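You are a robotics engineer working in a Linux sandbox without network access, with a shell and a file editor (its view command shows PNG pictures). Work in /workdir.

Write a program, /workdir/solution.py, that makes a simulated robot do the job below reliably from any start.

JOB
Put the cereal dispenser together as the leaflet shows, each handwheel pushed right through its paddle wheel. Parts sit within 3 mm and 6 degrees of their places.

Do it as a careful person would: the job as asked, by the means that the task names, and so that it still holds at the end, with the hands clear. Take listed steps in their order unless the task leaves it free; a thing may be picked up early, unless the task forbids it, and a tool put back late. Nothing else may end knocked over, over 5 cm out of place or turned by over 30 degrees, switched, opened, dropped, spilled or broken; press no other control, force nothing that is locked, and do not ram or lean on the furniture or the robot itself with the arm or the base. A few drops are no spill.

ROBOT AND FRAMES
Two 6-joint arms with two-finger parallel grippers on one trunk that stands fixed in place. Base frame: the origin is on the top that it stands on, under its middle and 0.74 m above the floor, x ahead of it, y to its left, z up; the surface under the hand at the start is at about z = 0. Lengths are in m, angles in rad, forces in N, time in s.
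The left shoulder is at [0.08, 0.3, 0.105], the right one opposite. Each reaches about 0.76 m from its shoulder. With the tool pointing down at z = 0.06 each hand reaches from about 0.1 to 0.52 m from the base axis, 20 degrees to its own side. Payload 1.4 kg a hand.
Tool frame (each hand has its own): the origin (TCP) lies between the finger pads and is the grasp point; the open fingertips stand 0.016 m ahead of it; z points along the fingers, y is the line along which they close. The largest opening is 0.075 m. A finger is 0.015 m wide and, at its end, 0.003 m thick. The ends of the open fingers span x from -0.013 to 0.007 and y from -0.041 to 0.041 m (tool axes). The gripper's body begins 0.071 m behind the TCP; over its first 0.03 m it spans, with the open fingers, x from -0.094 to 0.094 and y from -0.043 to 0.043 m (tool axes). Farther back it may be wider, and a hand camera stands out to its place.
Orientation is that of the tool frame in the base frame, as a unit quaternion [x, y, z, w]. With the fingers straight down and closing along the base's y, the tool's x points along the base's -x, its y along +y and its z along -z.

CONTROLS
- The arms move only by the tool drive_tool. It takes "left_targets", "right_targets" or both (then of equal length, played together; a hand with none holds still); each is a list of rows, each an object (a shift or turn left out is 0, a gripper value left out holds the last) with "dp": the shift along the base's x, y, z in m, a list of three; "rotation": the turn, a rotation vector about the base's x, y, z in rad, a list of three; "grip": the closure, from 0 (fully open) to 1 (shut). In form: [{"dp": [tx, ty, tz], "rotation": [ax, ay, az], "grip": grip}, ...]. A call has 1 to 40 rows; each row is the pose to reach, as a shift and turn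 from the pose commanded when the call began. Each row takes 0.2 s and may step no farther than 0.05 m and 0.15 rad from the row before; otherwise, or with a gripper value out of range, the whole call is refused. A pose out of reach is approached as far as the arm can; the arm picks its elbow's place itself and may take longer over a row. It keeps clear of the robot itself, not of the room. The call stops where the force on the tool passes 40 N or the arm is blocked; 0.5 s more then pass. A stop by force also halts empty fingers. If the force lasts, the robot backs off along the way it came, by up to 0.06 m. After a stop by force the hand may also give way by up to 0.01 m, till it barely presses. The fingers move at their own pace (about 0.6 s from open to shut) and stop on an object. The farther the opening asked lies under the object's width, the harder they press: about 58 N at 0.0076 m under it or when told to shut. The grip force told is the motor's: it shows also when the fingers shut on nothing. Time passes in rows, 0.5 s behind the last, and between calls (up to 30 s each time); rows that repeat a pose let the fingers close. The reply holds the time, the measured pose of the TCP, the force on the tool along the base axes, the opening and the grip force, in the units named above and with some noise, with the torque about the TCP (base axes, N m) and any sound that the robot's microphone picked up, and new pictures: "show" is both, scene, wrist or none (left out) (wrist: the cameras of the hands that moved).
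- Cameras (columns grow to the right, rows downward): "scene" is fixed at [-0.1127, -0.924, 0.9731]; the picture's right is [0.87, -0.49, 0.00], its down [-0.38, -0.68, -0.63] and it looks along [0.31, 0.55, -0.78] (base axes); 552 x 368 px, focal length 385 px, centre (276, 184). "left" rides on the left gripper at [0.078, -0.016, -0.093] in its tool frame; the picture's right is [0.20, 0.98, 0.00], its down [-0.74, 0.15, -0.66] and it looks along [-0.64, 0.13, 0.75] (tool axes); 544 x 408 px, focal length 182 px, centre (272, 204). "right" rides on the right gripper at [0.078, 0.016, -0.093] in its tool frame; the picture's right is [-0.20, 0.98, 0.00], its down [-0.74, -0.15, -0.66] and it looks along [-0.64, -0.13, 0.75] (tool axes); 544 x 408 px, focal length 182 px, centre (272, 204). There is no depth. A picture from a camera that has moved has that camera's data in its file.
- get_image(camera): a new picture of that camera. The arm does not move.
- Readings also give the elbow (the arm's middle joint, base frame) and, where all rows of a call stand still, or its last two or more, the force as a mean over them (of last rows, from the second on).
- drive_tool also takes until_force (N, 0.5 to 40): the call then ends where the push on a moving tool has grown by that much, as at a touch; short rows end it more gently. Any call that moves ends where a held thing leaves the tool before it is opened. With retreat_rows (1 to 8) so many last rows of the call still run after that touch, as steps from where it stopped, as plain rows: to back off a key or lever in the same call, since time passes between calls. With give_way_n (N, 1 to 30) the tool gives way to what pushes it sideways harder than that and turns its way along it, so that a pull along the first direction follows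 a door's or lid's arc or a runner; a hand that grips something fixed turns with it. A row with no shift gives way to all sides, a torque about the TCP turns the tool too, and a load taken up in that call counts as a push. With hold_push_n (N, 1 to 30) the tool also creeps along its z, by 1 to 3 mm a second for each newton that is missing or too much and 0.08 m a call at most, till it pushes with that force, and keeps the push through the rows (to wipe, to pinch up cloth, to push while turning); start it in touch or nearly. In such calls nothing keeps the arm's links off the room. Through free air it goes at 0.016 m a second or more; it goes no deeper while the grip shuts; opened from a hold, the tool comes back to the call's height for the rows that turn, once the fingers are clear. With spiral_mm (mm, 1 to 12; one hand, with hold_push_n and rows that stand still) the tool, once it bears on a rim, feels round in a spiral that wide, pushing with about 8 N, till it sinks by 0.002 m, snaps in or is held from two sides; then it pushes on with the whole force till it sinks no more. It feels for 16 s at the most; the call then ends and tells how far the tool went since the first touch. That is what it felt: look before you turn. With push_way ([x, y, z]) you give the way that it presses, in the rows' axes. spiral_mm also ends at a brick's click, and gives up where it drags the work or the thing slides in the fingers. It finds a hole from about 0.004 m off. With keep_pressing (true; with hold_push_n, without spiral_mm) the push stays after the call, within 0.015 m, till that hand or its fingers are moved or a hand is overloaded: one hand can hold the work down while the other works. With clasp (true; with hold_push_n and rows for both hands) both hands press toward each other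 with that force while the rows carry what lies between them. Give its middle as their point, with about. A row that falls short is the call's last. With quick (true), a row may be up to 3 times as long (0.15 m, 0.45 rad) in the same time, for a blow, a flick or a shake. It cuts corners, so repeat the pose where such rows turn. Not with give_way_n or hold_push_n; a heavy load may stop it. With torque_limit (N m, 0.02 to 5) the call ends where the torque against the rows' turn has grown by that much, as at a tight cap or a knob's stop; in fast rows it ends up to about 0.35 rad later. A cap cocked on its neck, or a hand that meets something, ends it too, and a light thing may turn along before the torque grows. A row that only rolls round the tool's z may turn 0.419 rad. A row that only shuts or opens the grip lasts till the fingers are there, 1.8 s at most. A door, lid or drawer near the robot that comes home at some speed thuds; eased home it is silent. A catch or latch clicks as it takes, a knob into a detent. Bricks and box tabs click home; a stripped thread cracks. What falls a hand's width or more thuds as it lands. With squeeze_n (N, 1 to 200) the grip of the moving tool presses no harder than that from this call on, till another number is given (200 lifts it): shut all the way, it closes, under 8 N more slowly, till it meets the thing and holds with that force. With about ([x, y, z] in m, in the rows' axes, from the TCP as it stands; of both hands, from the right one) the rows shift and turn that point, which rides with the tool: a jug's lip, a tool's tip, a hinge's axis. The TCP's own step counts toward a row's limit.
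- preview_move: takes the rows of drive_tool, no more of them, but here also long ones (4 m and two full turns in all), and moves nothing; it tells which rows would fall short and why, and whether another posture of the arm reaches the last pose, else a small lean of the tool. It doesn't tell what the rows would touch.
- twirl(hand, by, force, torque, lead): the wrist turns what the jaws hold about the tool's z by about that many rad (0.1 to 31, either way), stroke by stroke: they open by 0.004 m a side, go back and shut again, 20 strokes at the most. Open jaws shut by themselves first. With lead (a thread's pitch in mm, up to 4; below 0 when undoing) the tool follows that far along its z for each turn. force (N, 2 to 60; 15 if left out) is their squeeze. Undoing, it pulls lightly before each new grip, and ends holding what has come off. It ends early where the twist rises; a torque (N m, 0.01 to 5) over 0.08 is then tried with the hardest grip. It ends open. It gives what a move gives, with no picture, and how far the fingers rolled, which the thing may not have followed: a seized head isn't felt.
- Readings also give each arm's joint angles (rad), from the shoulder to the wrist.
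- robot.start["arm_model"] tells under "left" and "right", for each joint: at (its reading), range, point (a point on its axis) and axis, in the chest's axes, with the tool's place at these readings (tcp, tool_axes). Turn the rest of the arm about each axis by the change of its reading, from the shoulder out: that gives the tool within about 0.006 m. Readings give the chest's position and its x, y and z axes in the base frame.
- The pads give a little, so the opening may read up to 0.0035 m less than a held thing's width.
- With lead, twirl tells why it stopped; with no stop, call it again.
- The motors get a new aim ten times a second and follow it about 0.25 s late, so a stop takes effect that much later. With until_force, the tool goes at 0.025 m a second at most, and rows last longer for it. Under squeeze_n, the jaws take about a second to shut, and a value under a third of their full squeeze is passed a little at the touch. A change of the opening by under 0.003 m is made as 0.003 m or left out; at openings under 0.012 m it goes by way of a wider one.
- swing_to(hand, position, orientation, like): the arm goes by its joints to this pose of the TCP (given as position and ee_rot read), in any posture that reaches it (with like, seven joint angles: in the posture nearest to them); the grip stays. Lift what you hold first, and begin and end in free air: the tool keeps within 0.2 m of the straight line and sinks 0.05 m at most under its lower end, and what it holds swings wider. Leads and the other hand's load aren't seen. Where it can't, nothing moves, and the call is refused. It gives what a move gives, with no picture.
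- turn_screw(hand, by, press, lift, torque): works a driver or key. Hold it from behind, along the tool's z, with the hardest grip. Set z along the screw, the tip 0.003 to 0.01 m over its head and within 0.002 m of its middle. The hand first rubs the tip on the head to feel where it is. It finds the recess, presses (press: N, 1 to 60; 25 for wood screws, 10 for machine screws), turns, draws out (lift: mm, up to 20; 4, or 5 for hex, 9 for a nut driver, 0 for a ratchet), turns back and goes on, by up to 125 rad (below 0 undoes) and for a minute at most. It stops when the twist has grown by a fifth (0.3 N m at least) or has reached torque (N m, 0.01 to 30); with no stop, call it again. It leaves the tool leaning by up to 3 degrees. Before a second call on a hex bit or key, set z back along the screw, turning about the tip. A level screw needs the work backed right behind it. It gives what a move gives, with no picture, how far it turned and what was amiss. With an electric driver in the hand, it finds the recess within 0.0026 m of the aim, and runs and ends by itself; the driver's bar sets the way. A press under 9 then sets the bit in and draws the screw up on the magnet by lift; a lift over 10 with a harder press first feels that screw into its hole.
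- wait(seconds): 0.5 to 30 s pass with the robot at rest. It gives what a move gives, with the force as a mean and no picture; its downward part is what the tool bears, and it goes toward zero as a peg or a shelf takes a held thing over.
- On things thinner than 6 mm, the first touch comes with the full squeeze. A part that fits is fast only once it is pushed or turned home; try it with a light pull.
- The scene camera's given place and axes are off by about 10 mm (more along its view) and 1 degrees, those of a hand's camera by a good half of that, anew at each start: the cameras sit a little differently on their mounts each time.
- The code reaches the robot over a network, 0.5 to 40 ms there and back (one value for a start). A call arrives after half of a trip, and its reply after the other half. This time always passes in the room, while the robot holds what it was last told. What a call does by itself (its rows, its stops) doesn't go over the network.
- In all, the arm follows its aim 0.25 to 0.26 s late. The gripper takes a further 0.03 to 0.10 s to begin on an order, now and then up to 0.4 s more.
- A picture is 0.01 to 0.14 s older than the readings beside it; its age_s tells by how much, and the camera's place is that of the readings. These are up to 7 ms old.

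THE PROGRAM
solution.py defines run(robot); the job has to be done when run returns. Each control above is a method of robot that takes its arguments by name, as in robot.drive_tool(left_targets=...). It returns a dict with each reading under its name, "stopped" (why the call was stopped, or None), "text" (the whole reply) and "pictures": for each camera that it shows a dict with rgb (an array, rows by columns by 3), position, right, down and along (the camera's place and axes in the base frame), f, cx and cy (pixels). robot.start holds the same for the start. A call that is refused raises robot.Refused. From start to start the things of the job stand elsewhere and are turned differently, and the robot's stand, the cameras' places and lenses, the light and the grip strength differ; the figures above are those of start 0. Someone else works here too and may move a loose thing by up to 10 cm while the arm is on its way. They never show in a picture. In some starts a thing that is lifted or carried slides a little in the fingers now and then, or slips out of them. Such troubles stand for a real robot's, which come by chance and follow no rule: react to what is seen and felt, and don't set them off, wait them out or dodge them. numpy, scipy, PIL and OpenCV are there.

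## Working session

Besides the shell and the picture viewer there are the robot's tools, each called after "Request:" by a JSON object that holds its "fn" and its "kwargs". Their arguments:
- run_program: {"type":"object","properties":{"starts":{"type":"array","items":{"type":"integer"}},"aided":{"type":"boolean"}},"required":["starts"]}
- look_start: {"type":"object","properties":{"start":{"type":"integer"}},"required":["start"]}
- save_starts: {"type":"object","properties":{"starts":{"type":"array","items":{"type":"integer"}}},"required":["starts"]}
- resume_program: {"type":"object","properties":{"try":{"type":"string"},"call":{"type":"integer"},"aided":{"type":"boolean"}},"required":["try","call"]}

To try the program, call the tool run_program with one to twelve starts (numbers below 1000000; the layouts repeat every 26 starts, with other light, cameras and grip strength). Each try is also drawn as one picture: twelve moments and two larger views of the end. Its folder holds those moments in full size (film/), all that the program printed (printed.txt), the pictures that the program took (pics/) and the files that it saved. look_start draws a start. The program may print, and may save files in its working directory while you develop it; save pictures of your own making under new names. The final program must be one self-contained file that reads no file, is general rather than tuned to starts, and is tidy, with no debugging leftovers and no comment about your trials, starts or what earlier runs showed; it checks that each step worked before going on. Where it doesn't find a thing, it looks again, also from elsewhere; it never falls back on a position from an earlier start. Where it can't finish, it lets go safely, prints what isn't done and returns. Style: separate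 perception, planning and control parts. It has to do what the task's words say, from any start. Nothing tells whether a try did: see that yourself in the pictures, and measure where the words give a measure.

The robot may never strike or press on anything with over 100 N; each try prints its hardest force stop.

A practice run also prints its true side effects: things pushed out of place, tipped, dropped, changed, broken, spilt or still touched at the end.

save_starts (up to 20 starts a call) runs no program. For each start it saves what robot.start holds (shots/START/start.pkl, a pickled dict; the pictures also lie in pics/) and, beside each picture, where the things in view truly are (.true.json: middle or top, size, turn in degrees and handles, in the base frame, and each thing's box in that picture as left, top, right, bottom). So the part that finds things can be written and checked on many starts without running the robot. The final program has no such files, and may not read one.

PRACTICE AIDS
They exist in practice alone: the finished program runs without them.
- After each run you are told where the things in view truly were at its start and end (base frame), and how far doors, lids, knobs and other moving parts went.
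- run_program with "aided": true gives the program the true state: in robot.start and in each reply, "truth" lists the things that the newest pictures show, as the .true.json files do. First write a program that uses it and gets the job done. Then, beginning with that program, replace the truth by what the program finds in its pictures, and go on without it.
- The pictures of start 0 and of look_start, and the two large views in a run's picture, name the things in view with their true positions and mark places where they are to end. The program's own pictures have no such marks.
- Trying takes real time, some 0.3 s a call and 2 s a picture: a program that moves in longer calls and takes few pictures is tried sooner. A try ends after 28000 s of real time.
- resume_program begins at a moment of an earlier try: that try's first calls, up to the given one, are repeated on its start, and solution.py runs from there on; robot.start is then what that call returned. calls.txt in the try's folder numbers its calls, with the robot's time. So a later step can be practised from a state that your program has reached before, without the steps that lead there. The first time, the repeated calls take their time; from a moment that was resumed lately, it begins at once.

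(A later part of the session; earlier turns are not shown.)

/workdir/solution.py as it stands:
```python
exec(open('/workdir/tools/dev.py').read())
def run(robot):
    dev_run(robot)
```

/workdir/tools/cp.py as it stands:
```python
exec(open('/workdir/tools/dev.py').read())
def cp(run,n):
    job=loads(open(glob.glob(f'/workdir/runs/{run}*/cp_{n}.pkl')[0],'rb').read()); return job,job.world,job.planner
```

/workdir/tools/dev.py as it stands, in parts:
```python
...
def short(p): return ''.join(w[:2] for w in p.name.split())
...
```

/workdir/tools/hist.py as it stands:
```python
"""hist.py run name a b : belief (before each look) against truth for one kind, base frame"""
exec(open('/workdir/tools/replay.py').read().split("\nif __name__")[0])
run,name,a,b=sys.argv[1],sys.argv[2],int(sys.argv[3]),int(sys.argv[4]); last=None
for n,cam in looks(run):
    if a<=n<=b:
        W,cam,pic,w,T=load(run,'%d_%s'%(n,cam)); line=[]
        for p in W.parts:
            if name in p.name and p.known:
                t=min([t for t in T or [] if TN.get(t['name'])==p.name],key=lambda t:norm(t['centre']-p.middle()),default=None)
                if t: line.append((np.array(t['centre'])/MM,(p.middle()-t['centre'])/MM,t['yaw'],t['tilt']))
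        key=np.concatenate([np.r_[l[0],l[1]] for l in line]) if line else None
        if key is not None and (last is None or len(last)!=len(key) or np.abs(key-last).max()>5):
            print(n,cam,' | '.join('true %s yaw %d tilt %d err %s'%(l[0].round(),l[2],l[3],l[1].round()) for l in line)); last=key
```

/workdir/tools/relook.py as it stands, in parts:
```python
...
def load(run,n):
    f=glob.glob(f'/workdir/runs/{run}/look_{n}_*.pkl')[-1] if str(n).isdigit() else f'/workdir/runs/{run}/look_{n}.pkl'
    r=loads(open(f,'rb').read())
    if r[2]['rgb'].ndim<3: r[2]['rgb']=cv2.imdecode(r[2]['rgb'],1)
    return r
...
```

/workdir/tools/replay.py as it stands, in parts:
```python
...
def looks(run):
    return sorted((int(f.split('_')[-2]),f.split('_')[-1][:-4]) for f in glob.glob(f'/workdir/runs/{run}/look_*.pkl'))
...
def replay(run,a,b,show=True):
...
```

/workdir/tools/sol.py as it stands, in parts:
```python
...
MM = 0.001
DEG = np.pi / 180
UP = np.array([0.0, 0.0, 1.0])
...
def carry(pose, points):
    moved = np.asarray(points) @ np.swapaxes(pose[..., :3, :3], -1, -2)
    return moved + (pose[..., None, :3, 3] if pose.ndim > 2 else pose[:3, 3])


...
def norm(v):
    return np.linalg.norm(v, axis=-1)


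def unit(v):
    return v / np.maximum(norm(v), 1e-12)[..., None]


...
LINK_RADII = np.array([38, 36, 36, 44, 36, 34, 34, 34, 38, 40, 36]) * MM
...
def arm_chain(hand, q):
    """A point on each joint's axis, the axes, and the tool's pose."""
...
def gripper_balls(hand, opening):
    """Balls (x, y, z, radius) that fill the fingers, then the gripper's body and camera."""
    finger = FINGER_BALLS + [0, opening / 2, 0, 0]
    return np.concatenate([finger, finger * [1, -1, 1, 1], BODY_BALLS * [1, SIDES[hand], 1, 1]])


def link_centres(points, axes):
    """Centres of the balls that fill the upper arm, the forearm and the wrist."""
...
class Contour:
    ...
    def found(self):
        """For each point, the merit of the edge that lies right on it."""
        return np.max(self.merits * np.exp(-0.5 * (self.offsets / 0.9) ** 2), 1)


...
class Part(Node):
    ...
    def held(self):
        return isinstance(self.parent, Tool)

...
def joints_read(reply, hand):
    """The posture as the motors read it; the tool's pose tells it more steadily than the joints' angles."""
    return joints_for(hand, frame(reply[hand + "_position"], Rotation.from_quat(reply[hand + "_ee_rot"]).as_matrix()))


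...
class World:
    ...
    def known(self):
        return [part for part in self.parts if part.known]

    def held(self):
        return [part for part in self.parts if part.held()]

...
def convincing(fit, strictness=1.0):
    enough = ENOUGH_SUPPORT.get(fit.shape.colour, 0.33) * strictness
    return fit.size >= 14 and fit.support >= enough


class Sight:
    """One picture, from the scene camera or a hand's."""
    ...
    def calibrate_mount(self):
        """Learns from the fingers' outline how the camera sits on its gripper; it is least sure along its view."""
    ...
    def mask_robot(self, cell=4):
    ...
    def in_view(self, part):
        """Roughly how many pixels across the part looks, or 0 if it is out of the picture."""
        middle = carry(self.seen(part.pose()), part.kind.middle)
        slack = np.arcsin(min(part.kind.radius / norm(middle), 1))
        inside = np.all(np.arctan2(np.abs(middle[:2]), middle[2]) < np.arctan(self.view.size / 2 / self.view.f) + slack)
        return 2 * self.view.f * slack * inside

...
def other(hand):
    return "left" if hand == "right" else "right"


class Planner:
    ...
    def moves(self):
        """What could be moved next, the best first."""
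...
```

View /workdir/view/a.png

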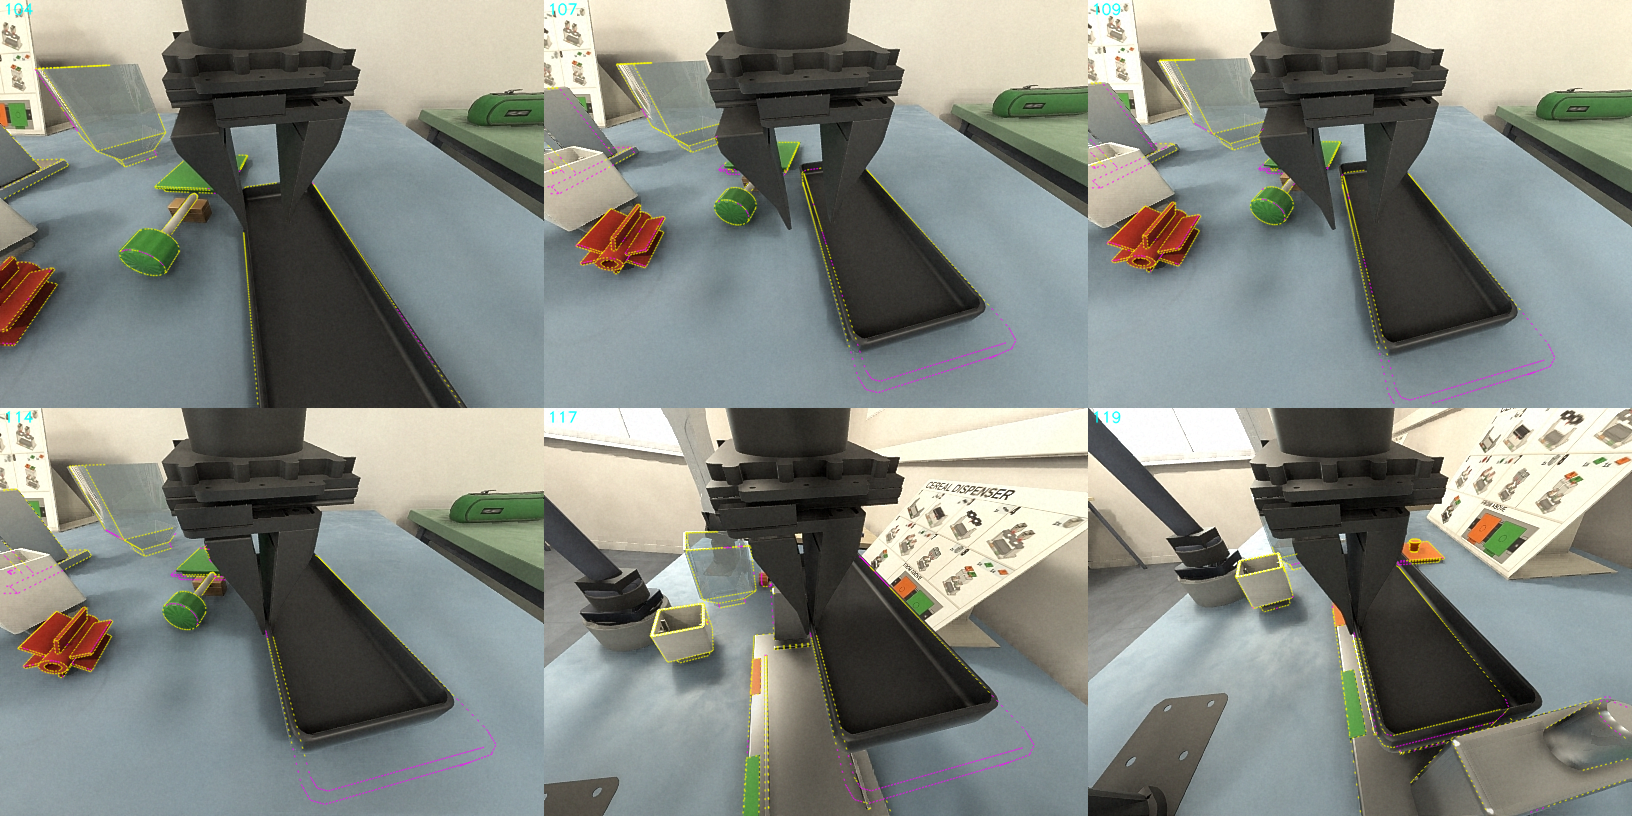

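```bash
cd /workdir; export OMP_NUM_THREADS=1 OPENBLAS_NUM_THREADS=1; sed -i "s#glob.glob(f'/workdir/runs/{run}\*/cp_{n}.pkl')\[0\]#min(glob.glob(f'/workdir/runs/{run}*/cp_{n}.pkl'),key=len)#" tools/cp.py; cat > /tmp/ax.py <<'P'
exec(open('/workdir/tools/replay.py').read().split("\nif __name__")[0])
rows=[]
for run in ('027_start14','027_start2','027_start11','027_start7'):
    for n,cam in looks(run):
        if run[-2:]=='t2' and n>330 or run[-2:]=='11' and (140<n<250 or n>360): continue
        W,c,pic,w,T=load(run,'%d_%s'%(n,cam))
        if cam=='scene' or not w: continue
        s=Sight(W,cam,pic); s.calibrate_mount(); s.mask_robot()
        for p in W.known():
            if p in w[:1] or p.name=='stand' and s.in_view(p)>60:
                f=s.fit(p)
                if convincing(f):
                    c=f.contour; d=unit(f.shape.edges[c.edge,1]-f.shape.edges[c.edge,0]); wk=(1-d**2)*c.length[:,None]; sz=wk.sum(0); su=c.found()@wk/np.maximum(sz,1e-9)
                    k=np.argmin(su+9*(sz<8)); rows.append((run[4:],n,short(p),'held' if p.held() else 'ly' if p.parent is None else 'seat',round(f.support,2),int(f.size),k,round(su[k],2),int(sz[k])))
pickle.dump(rows,open('/tmp/ax.pkl','wb'))
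print(len(rows))
for r in sorted(rows,key=lambda r:r[7]/r[4])[:45]: print(*r)
P
time python3 /tmp/ax.py
```

```text
822
start2 114 tr held 0.35 286 0 0.0 127
start11 260 tr held 0.52 226 0 0.0 51
start11 127 tr held 0.5 226 0 0.02 45
start11 257 tr held 0.48 219 0 0.02 39
start11 130 tr held 0.56 219 0 0.03 39
start11 122 tr ly 0.36 335 0 0.02 98
start2 109 tr ly 0.4 336 0 0.06 110
start11 253 tr ly 0.41 292 0 0.07 64
start11 278 tr held 0.5 218 0 0.13 61
start2 102 tr ly 0.36 201 0 0.1 61
start11 262 tr held 0.56 233 0 0.19 65
start2 289 st ly 0.37 127 0 0.17 12
start7 129 st ly 0.55 290 0 0.28 29
start11 120 st ly 0.52 46 1 0.27 17
start7 417 st ly 0.4 152 0 0.21 68
start7 412 st ly 0.43 139 0 0.23 48
start7 295 st ly 0.54 38 1 0.29 10
start14 341 grha held 0.37 76 0 0.21 52
start14 19 st ly 0.51 48 1 0.29 21
start7 376 st ly 0.59 163 0 0.35 28
start2 41 st ly 0.41 23 1 0.25 8
start7 264 st ly 0.57 54 1 0.35 19
start7 303 orha held 0.57 134 1 0.36 52
start7 501 st ly 0.34 40 0 0.22 27
start14 459 orli held 0.54 313 0 0.35 74
start7 95 tr held 0.58 289 0 0.38 117
start7 575 grli held 0.35 259 0 0.23 74
start7 291 orha ly 0.63 116 1 0.42 41
start2 119 tr held 0.42 180 0 0.28 65
start7 305 st ly 0.48 288 0 0.32 54
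start7 601 grli held 0.42 258 0 0.28 75
start7 616 grli held 0.42 258 0 0.28 74
start7 619 grli held 0.42 258 0 0.28 75
start7 295 orha ly 0.64 130 1 0.43 48
start14 336 grha held 0.37 77 0 0.25 55
start7 129 tr seat 0.71 190 0 0.48 30
start14 339 grha held 0.41 76 0 0.28 52
start7 584 grli held 0.41 257 0 0.28 74
start7 593 grli held 0.41 258 0 0.28 75
start7 196 st ly 0.48 63 1 0.33 39
start7 587 grli held 0.42 258 0 0.29 75
start7 589 grli held 0.42 258 0 0.29 75
start7 611 grli held 0.42 258 0 0.29 75
start14 455 orli held 0.52 312 0 0.36 74
start2 129 tr held 0.49 175 0 0.34 74
real	0m37.114s
user	0m35.408s
sys	0m1.616s
```

```bash
cd /workdir; export OMP_NUM_THREADS=1 OPENBLAS_NUM_THREADS=1; cat > /tmp/oor.py <<'P'
exec(open('/workdir/tools/dev.py').read())
for run in sorted(glob.glob('/workdir/runs/027*')):
    f=open(run+'/moves.pkl','rb'); seen=0; last=-99
    while 1:
        try: n,kw,r=pickle.load(f)
        except EOFError: break
        if 'short by' in r['text']:
            h='left' if 'left_targets' in kw else 'right'
            if n-last>25: print(run[-7:],n,h,len(kw[h+'_targets']),[l for l in r['text'].split('\n') if 'short by' in l][0][:330],(joints_read(r,h)/DEG).round(),r[h+'_position'],'other',(joints_read(r,other(h))/DEG).round())
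            last=n
P
python3 /tmp/oor.py; python3 tools/hist.py 027_start5 stand 250 300
```

```text
start11 369 right 17 right hand out of reach, approached as far as the arm can: row 6 (row 6: the arm would meet the robot's body; short by 0.009 m and 0.052 rad) [-65. -26. 136.  74.  92.  53.] [0.1357, -0.3903, 0.0766] other [-63. -15.  93.  72.  89.   1.]
start11 581 left 17 left hand out of reach, approached as far as the arm can: row 8 (row 8: the arm would meet the robot's body; short by 0.007 m and 0.035 rad) [  73.  -29.  149.   53.   98. -106.] [0.1739, 0.1532, 0.0357] other [-97. -11.  91.  78.  90.   2.]
_start2 201 left 20 left hand out of reach, approached as far as the arm can: row 20 (row 20: joint 4 at its end (1 is at the shoulder); short by 0.01 m and 0.017 rad) [ 65.  53.  20.  84.  84. -19.] [0.268, -0.1573, 0.1561] other [-94. -12.  91.  76.  90.   2.]
start20 146 right 17 right hand out of reach, approached as far as the arm can: row 6 (row 6: the arm would meet the robot's body; short by 0.015 m and 0.07 rad) [-57. -34. 138.  75.  72. -81.] [0.1368, -0.3994, 0.0798] other [-63. -13.  92.  74.  90.  -0.]
start20 314 left 18 left hand out of reach, approached as far as the arm can: row 6 (row 6: the arm would meet the other arm; short by 0.019 m and 0.052 rad) [ 87.  25. 107. -29.  99. -90.] [0.1583, -0.2749, 0.1699] other [-95. -12.  92.  75.  91.  -3.]
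_start7 292 left 18 left hand out of reach, approached as far as the arm can: row 6 (row 6: the arm would meet the robot's body; short by 0.01 m and 0.035 rad) [  75.  -27.  150.   56.  108. -105.] [0.1876, 0.1712, 0.041] other [-95. -12.  91.  73.  89.   4.]
251 right true [ 304. -326.   65.] yaw -81 tilt 0 err [ 7. -2.  2.]
292 left true [ 304. -326.   65.] yaw -81 tilt 0 err [  7. -17.   2.]
```

```bash
cd /workdir; export OMP_NUM_THREADS=1 OPENBLAS_NUM_THREADS=1; cat > /tmp/oor.py <<'P'
exec(open('/workdir/tools/dev.py').read())
def feats(h,q,op):
    pts,ax,tool=arm_chain(h,q); B=gripper_balls(h,op); c=carry(tool,B[:,:3]); L=link_centres(pts,ax)
    own=np.concatenate([pts[:1],pts[:1]-.055*UP,pts[1:2],L[:5]]); rad=np.r_[.048,.045,.04,LINK_RADII[:5]]
    g=norm(c[:,None]-own)-rad-B[:,3:]; i,j=np.unravel_index(g.argmin(),g.shape)
    g2=norm(L[7:,None]-own[:6])-rad[:6]-LINK_RADII[7:,None]; i2,j2=np.unravel_index(g2.argmin(),g2.shape)
    return 'hand %.0f ball %s own %d | wrist %.0f (%d,%d) | knuckle r %.0f z %.0f'%(g.min()/MM,(B[i,:3]/MM).round(),j,g2.min()/MM,i2+7,j2,norm((pts[4]-pts[0])[:2])/MM,pts[4,2]/MM),g.min(),g2.min()
ok=[]
for run in sorted(glob.glob('/workdir/runs/0[12]*')):
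    if not os.path.exists(run+'/moves.pkl'): continue
    f=open(run+'/moves.pkl','rb'); last=-99
    while 1:
        try: n,kw,r=pickle.load(f)
        except EOFError: break
        h='left' if 'left_targets' in kw else 'right'; q=joints_read(r,h); F=feats(h,q,r[h+'_finger_gap'])
        if 'short by' in r['text']:
            if 'robot\'s body' in r['text'] or 'itself' in r['text']:
                if n-last>12: print(run[-11:],n,h,(q/DEG).round(),F[0]); last=n
        else: ok.append((F[1],F[2],run[-11:],n,h,(q/DEG).round(),F[0]))
print('OK');last=None
for k in (0,1):
    seen=set()
    for o in sorted(ok,key=lambda o:o[k]):
        key=(o[2],o[3]//25)
        if key not in seen: seen.add(key); print(*o[2:])
        if len(seen)>7: break
    print()
P
python3 /tmp/oor.py
```

```text
027_start11 369 right [-65. -26. 136.  74.  92.  53.] hand 12 ball [ -2. -45. -29.] own 2 | wrist 100 (9,3) | knuckle r 151 z 242
027_start11 383 right [-18. -33. 136.  78.  98. -80.] hand 13 ball [-40.  45. -31.] own 2 | wrist 94 (9,3) | knuckle r 126 z 256
027_start11 397 right [-29. -36. 137.  79. 121.  86.] hand 13 ball [ -6. -49. -54.] own 2 | wrist 91 (9,3) | knuckle r 117 z 257
027_start11 412 right [-48. -38. 136.  74. 106.  68.] hand 16 ball [ -2. -45. -29.] own 2 | wrist 99 (9,3) | knuckle r 117 z 266
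027_start11 426 right [-23. -34. 135.  83.  99. -90.] hand 10 ball [-40.  45. -31.] own 2 | wrist 93 (9,3) | knuckle r 121 z 262
027_start11 440 right [-32. -37. 137.  78. 118.  82.] hand 11 ball [ -6. -49. -54.] own 2 | wrist 91 (9,3) | knuckle r 116 z 258
027_start11 453 right [-48. -38. 136.  74. 106.  68.] hand 16 ball [ -2. -45. -29.] own 2 | wrist 100 (9,3) | knuckle r 118 z 267
027_start11 469 right [ -52.  -31.  133.   83.   82. -101.] hand 14 ball [-40.  45. -31.] own 2 | wrist 99 (9,3) | knuckle r 131 z 264
027_start11 485 right [-56. -32. 137.  73.  99.  60.] hand 10 ball [ -2. -45. -29.] own 2 | wrist 96 (9,3) | knuckle r 134 z 249
027_start11 500 right [-80. -26. 144.  69.  72.  80.] hand 10 ball [-58. -47. -56.] own 2 | wrist 78 (9,2) | knuckle r 139 z 208
027_start11 581 left [  73.  -29.  149.   53.   98. -106.] hand 37 ball [-82. -40. -67.] own 2 | wrist 70 (9,2) | knuckle r 142 z 191
027_start20 146 right [-57. -34. 138.  75.  72. -81.] hand 9 ball [ -6.  50. -54.] own 2 | wrist 93 (9,3) | knuckle r 126 z 251
027_start20 162 right [-71. -34. 136.  80.  61. -96.] hand 12 ball [ -6.  50. -54.] own 2 | wrist 92 (9,3) | knuckle r 123 z 256
027_start20 178 right [-44. -32. 140.  70.  82. -69.] hand 10 ball [ -6.  50. -54.] own 2 | wrist 92 (9,3) | knuckle r 135 z 238
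027_start20 198 right [-76. -31. 140.  51.  97.  10.] hand -0 ball [  87.   17. -103.] own 2 | wrist 103 (7,4) | knuckle r 162 z 238
/027_start7 292 left [  75.  -27.  150.   56.  108. -105.] hand 26 ball [-82. -40. -67.] own 2 | wrist 65 (9,2) | knuckle r 140 z 186
OK
027_start11 491 right [-40.   0. 127.  76.  96. -12.] hand 2 ball [  87.   17. -103.] own 3 | wrist 123 (7,5) | knuckle r 224 z 201
027_start14 206 right [-76. -24. 137.  47.  89.  -5.] hand 5 ball [  87.   17. -103.] own 2 | wrist 109 (7,4) | knuckle r 187 z 233
027_start14 359 right [-25. -46. 124.  75.  83. -15.] hand 10 ball [  87.   17. -103.] own 3 | wrist 126 (7,5) | knuckle r 92 z 333
027_start20 186 right [-54. -21. 136.  65.  92.  12.] hand 10 ball [  87.   17. -103.] own 3 | wrist 108 (9,3) | knuckle r 171 z 226
/027_start7 219 right [-34. -28. 139.  51.  77. -32.] hand 10 ball [  87.   17. -103.] own 2 | wrist 104 (7,4) | knuckle r 169 z 234
027_start11 95 right [ -9. -20. 129.  66.  89.  -5.] hand 11 ball [  87.   17. -103.] own 3 | wrist 121 (7,5) | knuckle r 187 z 260
027_start20 150 right [-57. -36. 135.  78.  70. -82.] hand 12 ball [ -2.  46. -29.] own 2 | wrist 98 (9,3) | knuckle r 121 z 266
027_start20 200 right [-77. -31. 135.  57.  97.  10.] hand 13 ball [  87.   17. -103.] own 2 | wrist 114 (7,5) | knuckle r 162 z 261

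/014_start1 34 right [ 42. -35. 160.   5. 105.  24.] hand 88 ball [  87.   17. -103.] own 2 | wrist 55 (7,3) | knuckle r 160 z 183
/027_start7 321 left [ 70. -32. 157. -20.  86. -92.] hand 140 ball [ -44.   -0. -145.] own 2 | wrist 63 (7,3) | knuckle r 185 z 216
027_start11 498 right [-80. -26. 145.  68.  71.  80.] hand 15 ball [-58. -41. -56.] own 2 | wrist 71 (9,2) | knuckle r 137 z 201
/014_start1 22 right [ 22. -36. 154.  24.  97.  -2.] hand 19 ball [  87.   17. -103.] own 2 | wrist 74 (7,4) | knuckle r 155 z 201
/027_start7 290 left [  74.  -28.  146.   61.  106. -107.] hand 22 ball [-82. -40. -67.] own 2 | wrist 76 (9,2) | knuckle r 141 z 203
/027_start7 136 left [  9. -27. 152.  29.  99.  18.] hand 33 ball [  87.  -17. -103.] own 2 | wrist 77 (7,4) | knuckle r 168 z 182
027_start20 560 right [ 44. -13. 150.  -7.  90.  -3.] hand 125 ball [  87.   17. -103.] own 2 | wrist 82 (7,4) | knuckle r 229 z 177
/027_start2 223 left [ -8. -23. 149.  34.  68. -45.] hand 49 ball [  87.  -17. -103.] own 2 | wrist 83 (7,4) | knuckle r 175 z 182
```

```bash
cd /workdir && ls && wc src/* && cat src/a_math.py src/b_shape.py src/c_arm.py
```

```text
old
pics
runs
shots
solution.py
src
start0
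tools
view
   128    432   3400 src/a_math.py
    99    607   5056 src/b_shape.py
   103    814   5273 src/c_arm.py
   186   1266   9451 src/d_parts.py
   284   1892  16157 src/e_fit.py
   209    964   8840 src/f_world.py
   257   1544  14787 src/g_sight.py
   172   1107   9742 src/j_room.py
   420   2929  24687 src/k_plan.py
   152    937   7770 src/m_control.py
   214   1078  10370 src/n_handle.py
   170    716   7244 src/p_job.py
  2394  14286 122777 total
"""Assembles the cereal dispenser in the leaflet's order."""
from contextlib import suppress
from itertools import islice

import cv2
import numpy as np
from scipy.sparse import csr_matrix
from scipy.sparse.csgraph import dijkstra
from scipy.spatial.transform import Rotation

# ======================================================================================
# Geometry (poses are 4 x 4 matrices; most functions also take stacks of them)
# ======================================================================================

MM = 0.001
DEG = np.pi / 180
UP = np.array([0.0, 0.0, 1.0])


def rot_about(axis, angle):
    i, j = (axis + 1) % 3, (axis + 2) % 3
    out = np.zeros(np.shape(angle) + (3, 3))
    out[..., axis, axis] = 1
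    out[..., i, i] = out[..., j, j] = np.cos(angle)
    out[..., j, i] = np.sin(angle)
    out[..., i, j] = -out[..., j, i]
    return out


def rot_x(angle):
    return rot_about(0, angle)


def rot_y(angle):
    return rot_about(1, angle)


def rot_z(angle):
    return rot_about(2, angle)


def rot_exp(vector):
    return cv2.Rodrigues(np.asarray(vector, float))[0]


def rot_log(matrix):
    return Rotation.from_matrix(matrix).as_rotvec()


def frame(position=(0, 0, 0), rotation=np.eye(3)):
    pose = np.zeros(np.broadcast_shapes(np.shape(position)[:-1], np.shape(rotation)[:-2]) + (4, 4))
    pose[..., :3, :3], pose[..., :3, 3], pose[..., 3, 3] = rotation, position, 1
    return pose


def at(x=0.0, y=0.0, z=0.0, rotation=np.eye(3)):
    """A pose from millimetres."""
    return frame(np.array([x, y, z]) * MM, rotation)


def turned(rotation):
    return frame(rotation=rotation)


def inverse(pose):
    back = np.swapaxes(pose[..., :3, :3], -1, -2)
    return frame(-(back @ pose[..., :3, 3:])[..., 0], back)


def carry(pose, points):
    moved = np.asarray(points) @ np.swapaxes(pose[..., :3, :3], -1, -2)
    return moved + (pose[..., None, :3, 3] if pose.ndim > 2 else pose[:3, 3])


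def nudged(pose, twist):
    """The pose shifted and turned in its own axes."""
    return pose @ frame(twist[:3], rot_exp(twist[3:]))


def offset(start, end):
    """The twist, in the axes of start, that takes start to end."""
    step = inverse(start) @ end
    return np.concatenate([step[..., :3, 3], rot_log(step[..., :3, :3])], -1)


def shifted(pose, shift):
    return frame(pose[..., :3, 3] + shift, pose[..., :3, :3])


def blend(start, end, share):
    return nudged(start, share * offset(start, end))


def skew(v):
    return np.array([[0, -v[2], v[1]], [v[2], 0, -v[0]], [-v[1], v[0], 0]])


def adjoint(pose):
    """Maps a twist in the pose's own axes to the same motion in its parent's axes."""
    out = np.zeros((6, 6))
    out[:3, :3] = out[3:, 3:] = pose[:3, :3]
    out[:3, 3:] = skew(pose[:3, 3]) @ pose[:3, :3]
    return out


def spread(shift, turn):
    """Standard deviations of a twist from millimetres and degrees, each one number or three."""
    return np.r_[np.broadcast_to(shift, 3) * MM, np.broadcast_to(turn, 3) * DEG]


def norm(v):
    return np.linalg.norm(v, axis=-1)


def unit(v):
    return v / np.maximum(norm(v), 1e-12)[..., None]


def ramp(values, low, high):
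    return np.clip((values - low) / (high - low), 0, 1)


def apart(a, b):
    return norm(a[..., :3, 3] - b[..., :3, 3])


def angle_between(a, b):
    return np.arccos(np.clip((np.sum(a[..., :3, :3] * b[..., :3, :3], (-1, -2)) - 1) / 2, -1, 1))


# ======================================================================================
# Shapes of the parts (millimetres in the calls, metres in the results)
# ======================================================================================

def square(half_x, half_y, corner=0.0):
    """Outline of a rectangle, counter-clockwise, with rounded corners if asked."""
    points = []
    for k, (sx, sy) in enumerate(((1, 1), (-1, 1), (-1, -1), (1, -1))):
        for a in (np.linspace(0, 90, 3) + 90 * k) * DEG if corner else [0.0]:
            points.append((sx * (half_x - corner) + corner * np.cos(a),
                           sy * (half_y - corner) + corner * np.sin(a)))
    return np.array(points)


def circle(radius, sides=20):
    a = np.arange(sides) * 2 * np.pi / sides
    return radius * 1.006 * np.c_[np.cos(a), np.sin(a)]


ALONG_Y = turned(rot_x(-np.pi / 2))


class Shape:
    """Triangles that hide what lies behind them, edges to look for, and boxes to keep clear of."""

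    def __init__(self, colour, clear=False):
        self.colour, self.clear = colour, clear
        self.triangles = np.zeros((0, 3, 3))
        self.edges = np.zeros((0, 4, 3))
        self.outline_only = np.zeros(0, bool)
        self.edge_colours, self.bevels = [], np.zeros(0)
        self.boxes = []

    def add_edge(self, a, b, left, right, outline_only, colour, bevel=0.0):
        self.bevels = np.append(self.bevels, bevel * MM)
        self.edges = np.concatenate([self.edges, [[a, b, left, right]]])
        self.outline_only = np.append(self.outline_only, outline_only)
        self.edge_colours.append(colour or self.colour)

    def loft(self, rings, pose=np.eye(4), caps=(-1, 1), round_sides=False, soft=(), unseen=(),
             solid=True, colour=None, bevel=0.0):
        """Skins a list of (outline, height).

        A cap is the z direction that the end face looks along, or 0 for none. Soft rings and round
        sides show only where they are the outline; unseen rings are never looked for. The bevel is
        the radius by which the edges, or those of each ring, are rounded.
        """
        loops = [carry(pose, np.c_[o, np.full(len(o), z)] * MM) for o, z in rings]
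        count, bevels = len(loops[0]), np.broadcast_to(bevel, len(rings))
        ahead = (np.arange(count) + 1) % count
        bands = [unit(np.cross(hi[ahead] - lo, hi - lo[ahead])) for lo, hi in zip(loops, loops[1:])]
        ends = [np.tile(pose[:3, 2] * cap, (count, 1)) if cap else band
                for cap, band in zip(caps, (bands[0], bands[-1]))]
        faces = []
        for lo, hi, band in zip(loops, loops[1:], bands):
            for i, j in enumerate(ahead):
                faces += [(lo[i], lo[j], hi[j]), (lo[i], hi[j], hi[i])]
                self.add_edge(lo[j], hi[j], band[i], band[j], round_sides, colour, 0.0 if round_sides else bevels[0])
        normals = [ends[0]] + bands + [ends[1]]
        for k, loop in enumerate(loops):
            if k not in unseen:
                for i, j in enumerate(ahead):
                    self.add_edge(loop[i], loop[j], normals[k][i], normals[k + 1][i], k in soft, colour, bevels[k])
        for cap, loop in zip(caps, (loops[0], loops[-1])):
            if cap and solid:
                faces += [(loop[0], loop[i], loop[i + 1])[::cap] for i in range(1, count - 1)]
        self.triangles = np.concatenate([self.triangles, faces])

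    def block(self, half_x, half_y, low, high, pose=np.eye(4), **options):
        self.loft([(square(half_x, half_y), low), (square(half_x, half_y), high)], pose, **options)

    def plate(self, half_x, half_y, z, pose=np.eye(4), facing=1):
        """A face without edges."""
        p = carry(pose, np.c_[square(half_x, half_y), np.full(4, z)] * MM)
        self.triangles = np.concatenate([self.triangles, [p[[0, 1, 2]][::facing], p[[0, 2, 3]][::facing]]])

    def mark(self, outline, pose, colour=None):
        """A line drawn on a face that looks along the pose's z."""
        loop = carry(pose, np.c_[outline, np.zeros(len(outline))] * MM)
        for a, b in zip(loop, np.roll(loop, -1, 0)):
            self.add_edge(a, b, pose[:3, 2], pose[:3, 2], False, colour or "any")

    def keep_clear(self, half_x, half_y, low, high, x=0.0, y=0.0):
        self.boxes.append(np.array([[x, y, (low + high) / 2], [half_x, half_y, (high - low) / 2]]) * MM)

    def keep_walls_clear(self, half_x, half_y, low, high):
        for side in (-1, 1):
            self.keep_clear(half_x, 1.5, low, high, y=side * (half_y - 1.5))
            self.keep_clear(1.5, half_y, low, high, x=side * (half_x - 1.5))

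    def skin(self, spacing=26 * MM):
        """Points spread over the boxes."""
        points = []
        for centre, half in self.boxes:
            lines = [np.linspace(-h, h, int(2 * h / spacing) + 2) if h > 3 * MM else [0.0] for h in half]
            points += list(centre + np.stack(np.meshgrid(*lines), -1).reshape(-1, 3))
        return np.array(points)[np.unique(np.round(np.array(points) / (9 * MM)), axis=0, return_index=True)[1]]


# ======================================================================================
# The arms' geometry
# ======================================================================================

SIDES = {"right": 1, "left": -1}
LOWER = np.array([-2.583, -1.535, 0.035, -1.535, 0.035, -2.059])
UPPER = np.array([3.019, 2.059, 3.054, 1.535, 3.106, 2.059])
UPPER_ARM, FOREARM, WRIST_DROP = 0.264, np.array([0.245, 0.0, 0.06]), 0.074
WRIST_TO_TOOL = np.array([-0.044, 0.0, -0.1662])
FINGERS_DOWN = np.diag([-1.0, 1.0, -1.0])
WIDEST = 0.075

FINGER_BALLS = np.array([  # x, distance outside the pad, z, radius
    (3.5, 1.5, 13.5, 2.5), (-3, 1.5, 13.5, 2.5), (-9, 2, 8, 3), (3, 2.5, 3, 3.5), (-16, 3, -2, 4),
    (1, 4.5, -12, 5.5), (-25, 4.5, -12, 5.5), (-2, 8, -29, 9), (-21, 8, -29, 9), (-40, 8, -31, 9),
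    (-6, 12, -54, 13), (-32, 12, -54, 13), (-58, 12, -56, 13), (-82, 12, -67, 13)]) * MM
BODY_BALLS = np.array(  # x, y toward the camera's side, z, radius
    [(x, y, -84, 16) for x in (-8, -44, -80) for y in (-33, 0, 33)]
    + [(-44, 0, -115, 33), (-44, 0, -145, 33), (5, 5, -121, 11), (32, 9, -116, 11), (58, 13, -110, 11),
       (87, 17, -103, 22)]) * MM
LINK_RADII = np.array([38, 36, 36, 44, 36, 34, 34, 34, 38, 40, 36]) * MM
FINGER_COUNT = 2 * len(FINGER_BALLS)


def arm_root(hand):
    return np.array([0.06, -0.3 * SIDES[hand], 0.105])


def arm_chain(hand, q):
    """A point on each joint's axis, the axes, and the tool's pose."""
    s, q = SIDES[hand], np.moveaxis(q, -1, 0)
    turn = rot_z(s * q[0])
    shoulder = arm_root(hand) + 0.02 * turn[..., 0]
    elbow = shoulder + UPPER_ARM * (turn @ rot_y(q[1]))[..., 2]
    wrist = elbow + turn @ rot_y(q[1] + q[2] - np.pi / 2) @ FOREARM
    pitched = turn @ rot_y(q[1] + q[2] + q[3] - np.pi)
    knuckle = wrist - WRIST_DROP * pitched[..., 2]
    rolled = pitched @ rot_x(-s * (q[4] - np.pi / 2)) @ rot_z(-s * q[5])
    points = np.stack([shoulder - 0.02 * turn[..., 0], shoulder, elbow, wrist, knuckle, knuckle], -2)
    axes = np.stack([s * turn[..., 2]] + 3 * [turn[..., 1]] + [-s * pitched[..., 0], -s * rolled[..., 2]], -2)
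    return points, axes, frame(knuckle + rolled @ WRIST_TO_TOOL, rolled @ FINGERS_DOWN)


def tool_pose(hand, q):
    return arm_chain(hand, q)[2]


def jacobian(hand, q, pose):
    """The twist of a pose that rides on the tool, in its own axes, for a turn of each joint."""
    points, axes, _ = arm_chain(hand, q)
    return np.r_[(np.cross(axes, pose[:3, 3] - points) @ pose[:3, :3]).T, (axes @ pose[:3, :3]).T]


def joints_for(hand, pose):
    """Joint angles for a tool pose, with the elbow up; the elbow is straight beyond the arm's length."""
    s, rolled = SIDES[hand], pose[..., :3, :3] @ FINGERS_DOWN
    x, y, z = np.moveaxis(pose[..., :3, 3] - rolled @ WRIST_TO_TOOL - arm_root(hand), -1, 0)
    heading = np.arctan2(y, x)
    local = rot_z(-heading) @ rolled
    lean = np.arcsin(np.clip(-local[..., 1, 2], -1, 1))
    pitch, roll = np.arctan2(local[..., 0, 2], local[..., 2, 2]), np.arctan2(local[..., 1, 0], local[..., 1, 1])
    out, up = np.hypot(x, y) - 0.02 + WRIST_DROP * np.sin(pitch), z + WRIST_DROP * np.cos(pitch)
    forearm = norm(FOREARM)
    cosine = np.clip((out ** 2 + up ** 2 - UPPER_ARM ** 2 - forearm ** 2) / (2 * UPPER_ARM * forearm), -1, 1)
    bend = np.arccos(cosine)
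    shoulder = np.arctan2(out, up) - np.arctan2(forearm * np.sin(bend), UPPER_ARM + forearm * cosine)
    elbow = bend + np.arctan2(FOREARM[2], FOREARM[0])
    return np.stack([s * heading, shoulder, elbow, pitch + np.pi - shoulder - elbow, np.pi / 2 - s * lean, -s * roll], -1)


def joint_room(q):
    """How far the joints are from their stops, the elbow from being straight and the wrist from locking."""
    stops = np.minimum(q - LOWER, UPPER - q).min(-1)
    forearm = q[..., 1] + q[..., 2]
    knuckle = (0.02 + UPPER_ARM * np.sin(q[..., 1]) + FOREARM[0] * np.sin(forearm) - FOREARM[2] * np.cos(forearm)
               + WRIST_DROP * np.sin(forearm + q[..., 3]))
    return np.min([stops, (q[..., 2] - 0.5) / 2, (1.2 - np.abs(q[..., 4] - np.pi / 2)) / 2, 3.5 * (knuckle - 0.04)], 0)


def gripper_balls(hand, opening):
    """Balls (x, y, z, radius) that fill the fingers, then the gripper's body and camera."""
    finger = FINGER_BALLS + [0, opening / 2, 0, 0]
    return np.concatenate([finger, finger * [1, -1, 1, 1], BODY_BALLS * [1, SIDES[hand], 1, 1]])


def link_centres(points, axes):
    """Centres of the balls that fill the upper arm, the forearm and the wrist."""
    shoulder, elbow, wrist, knuckle = (points[..., k, :] for k in (1, 2, 3, 4))
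    across = unit(np.cross(wrist - elbow, axes[..., 2, :]))
    crook = elbow + 0.23 * (wrist - elbow) + 0.055 * across
    ahead = np.cross(axes[..., 3, :], unit(wrist - knuckle))
    centres = [shoulder + share * (elbow - shoulder) for share in (0.3, 0.53, 0.76, 1.0)]
    centres += [crook + share * (wrist - crook) for share in (0.0, 0.25, 0.5, 0.75, 1.0)]
    return np.stack(centres + [knuckle, knuckle + 0.06 * ahead], -2)


def arm_balls(hand, q, opening):
    points, axes, tool = arm_chain(hand, q)
    gripper = gripper_balls(hand, opening)
    centres = np.concatenate([carry(tool, gripper[:, :3]), link_centres(points, axes)], -2)
    return centres, np.r_[gripper[:, 3], LINK_RADII]
```

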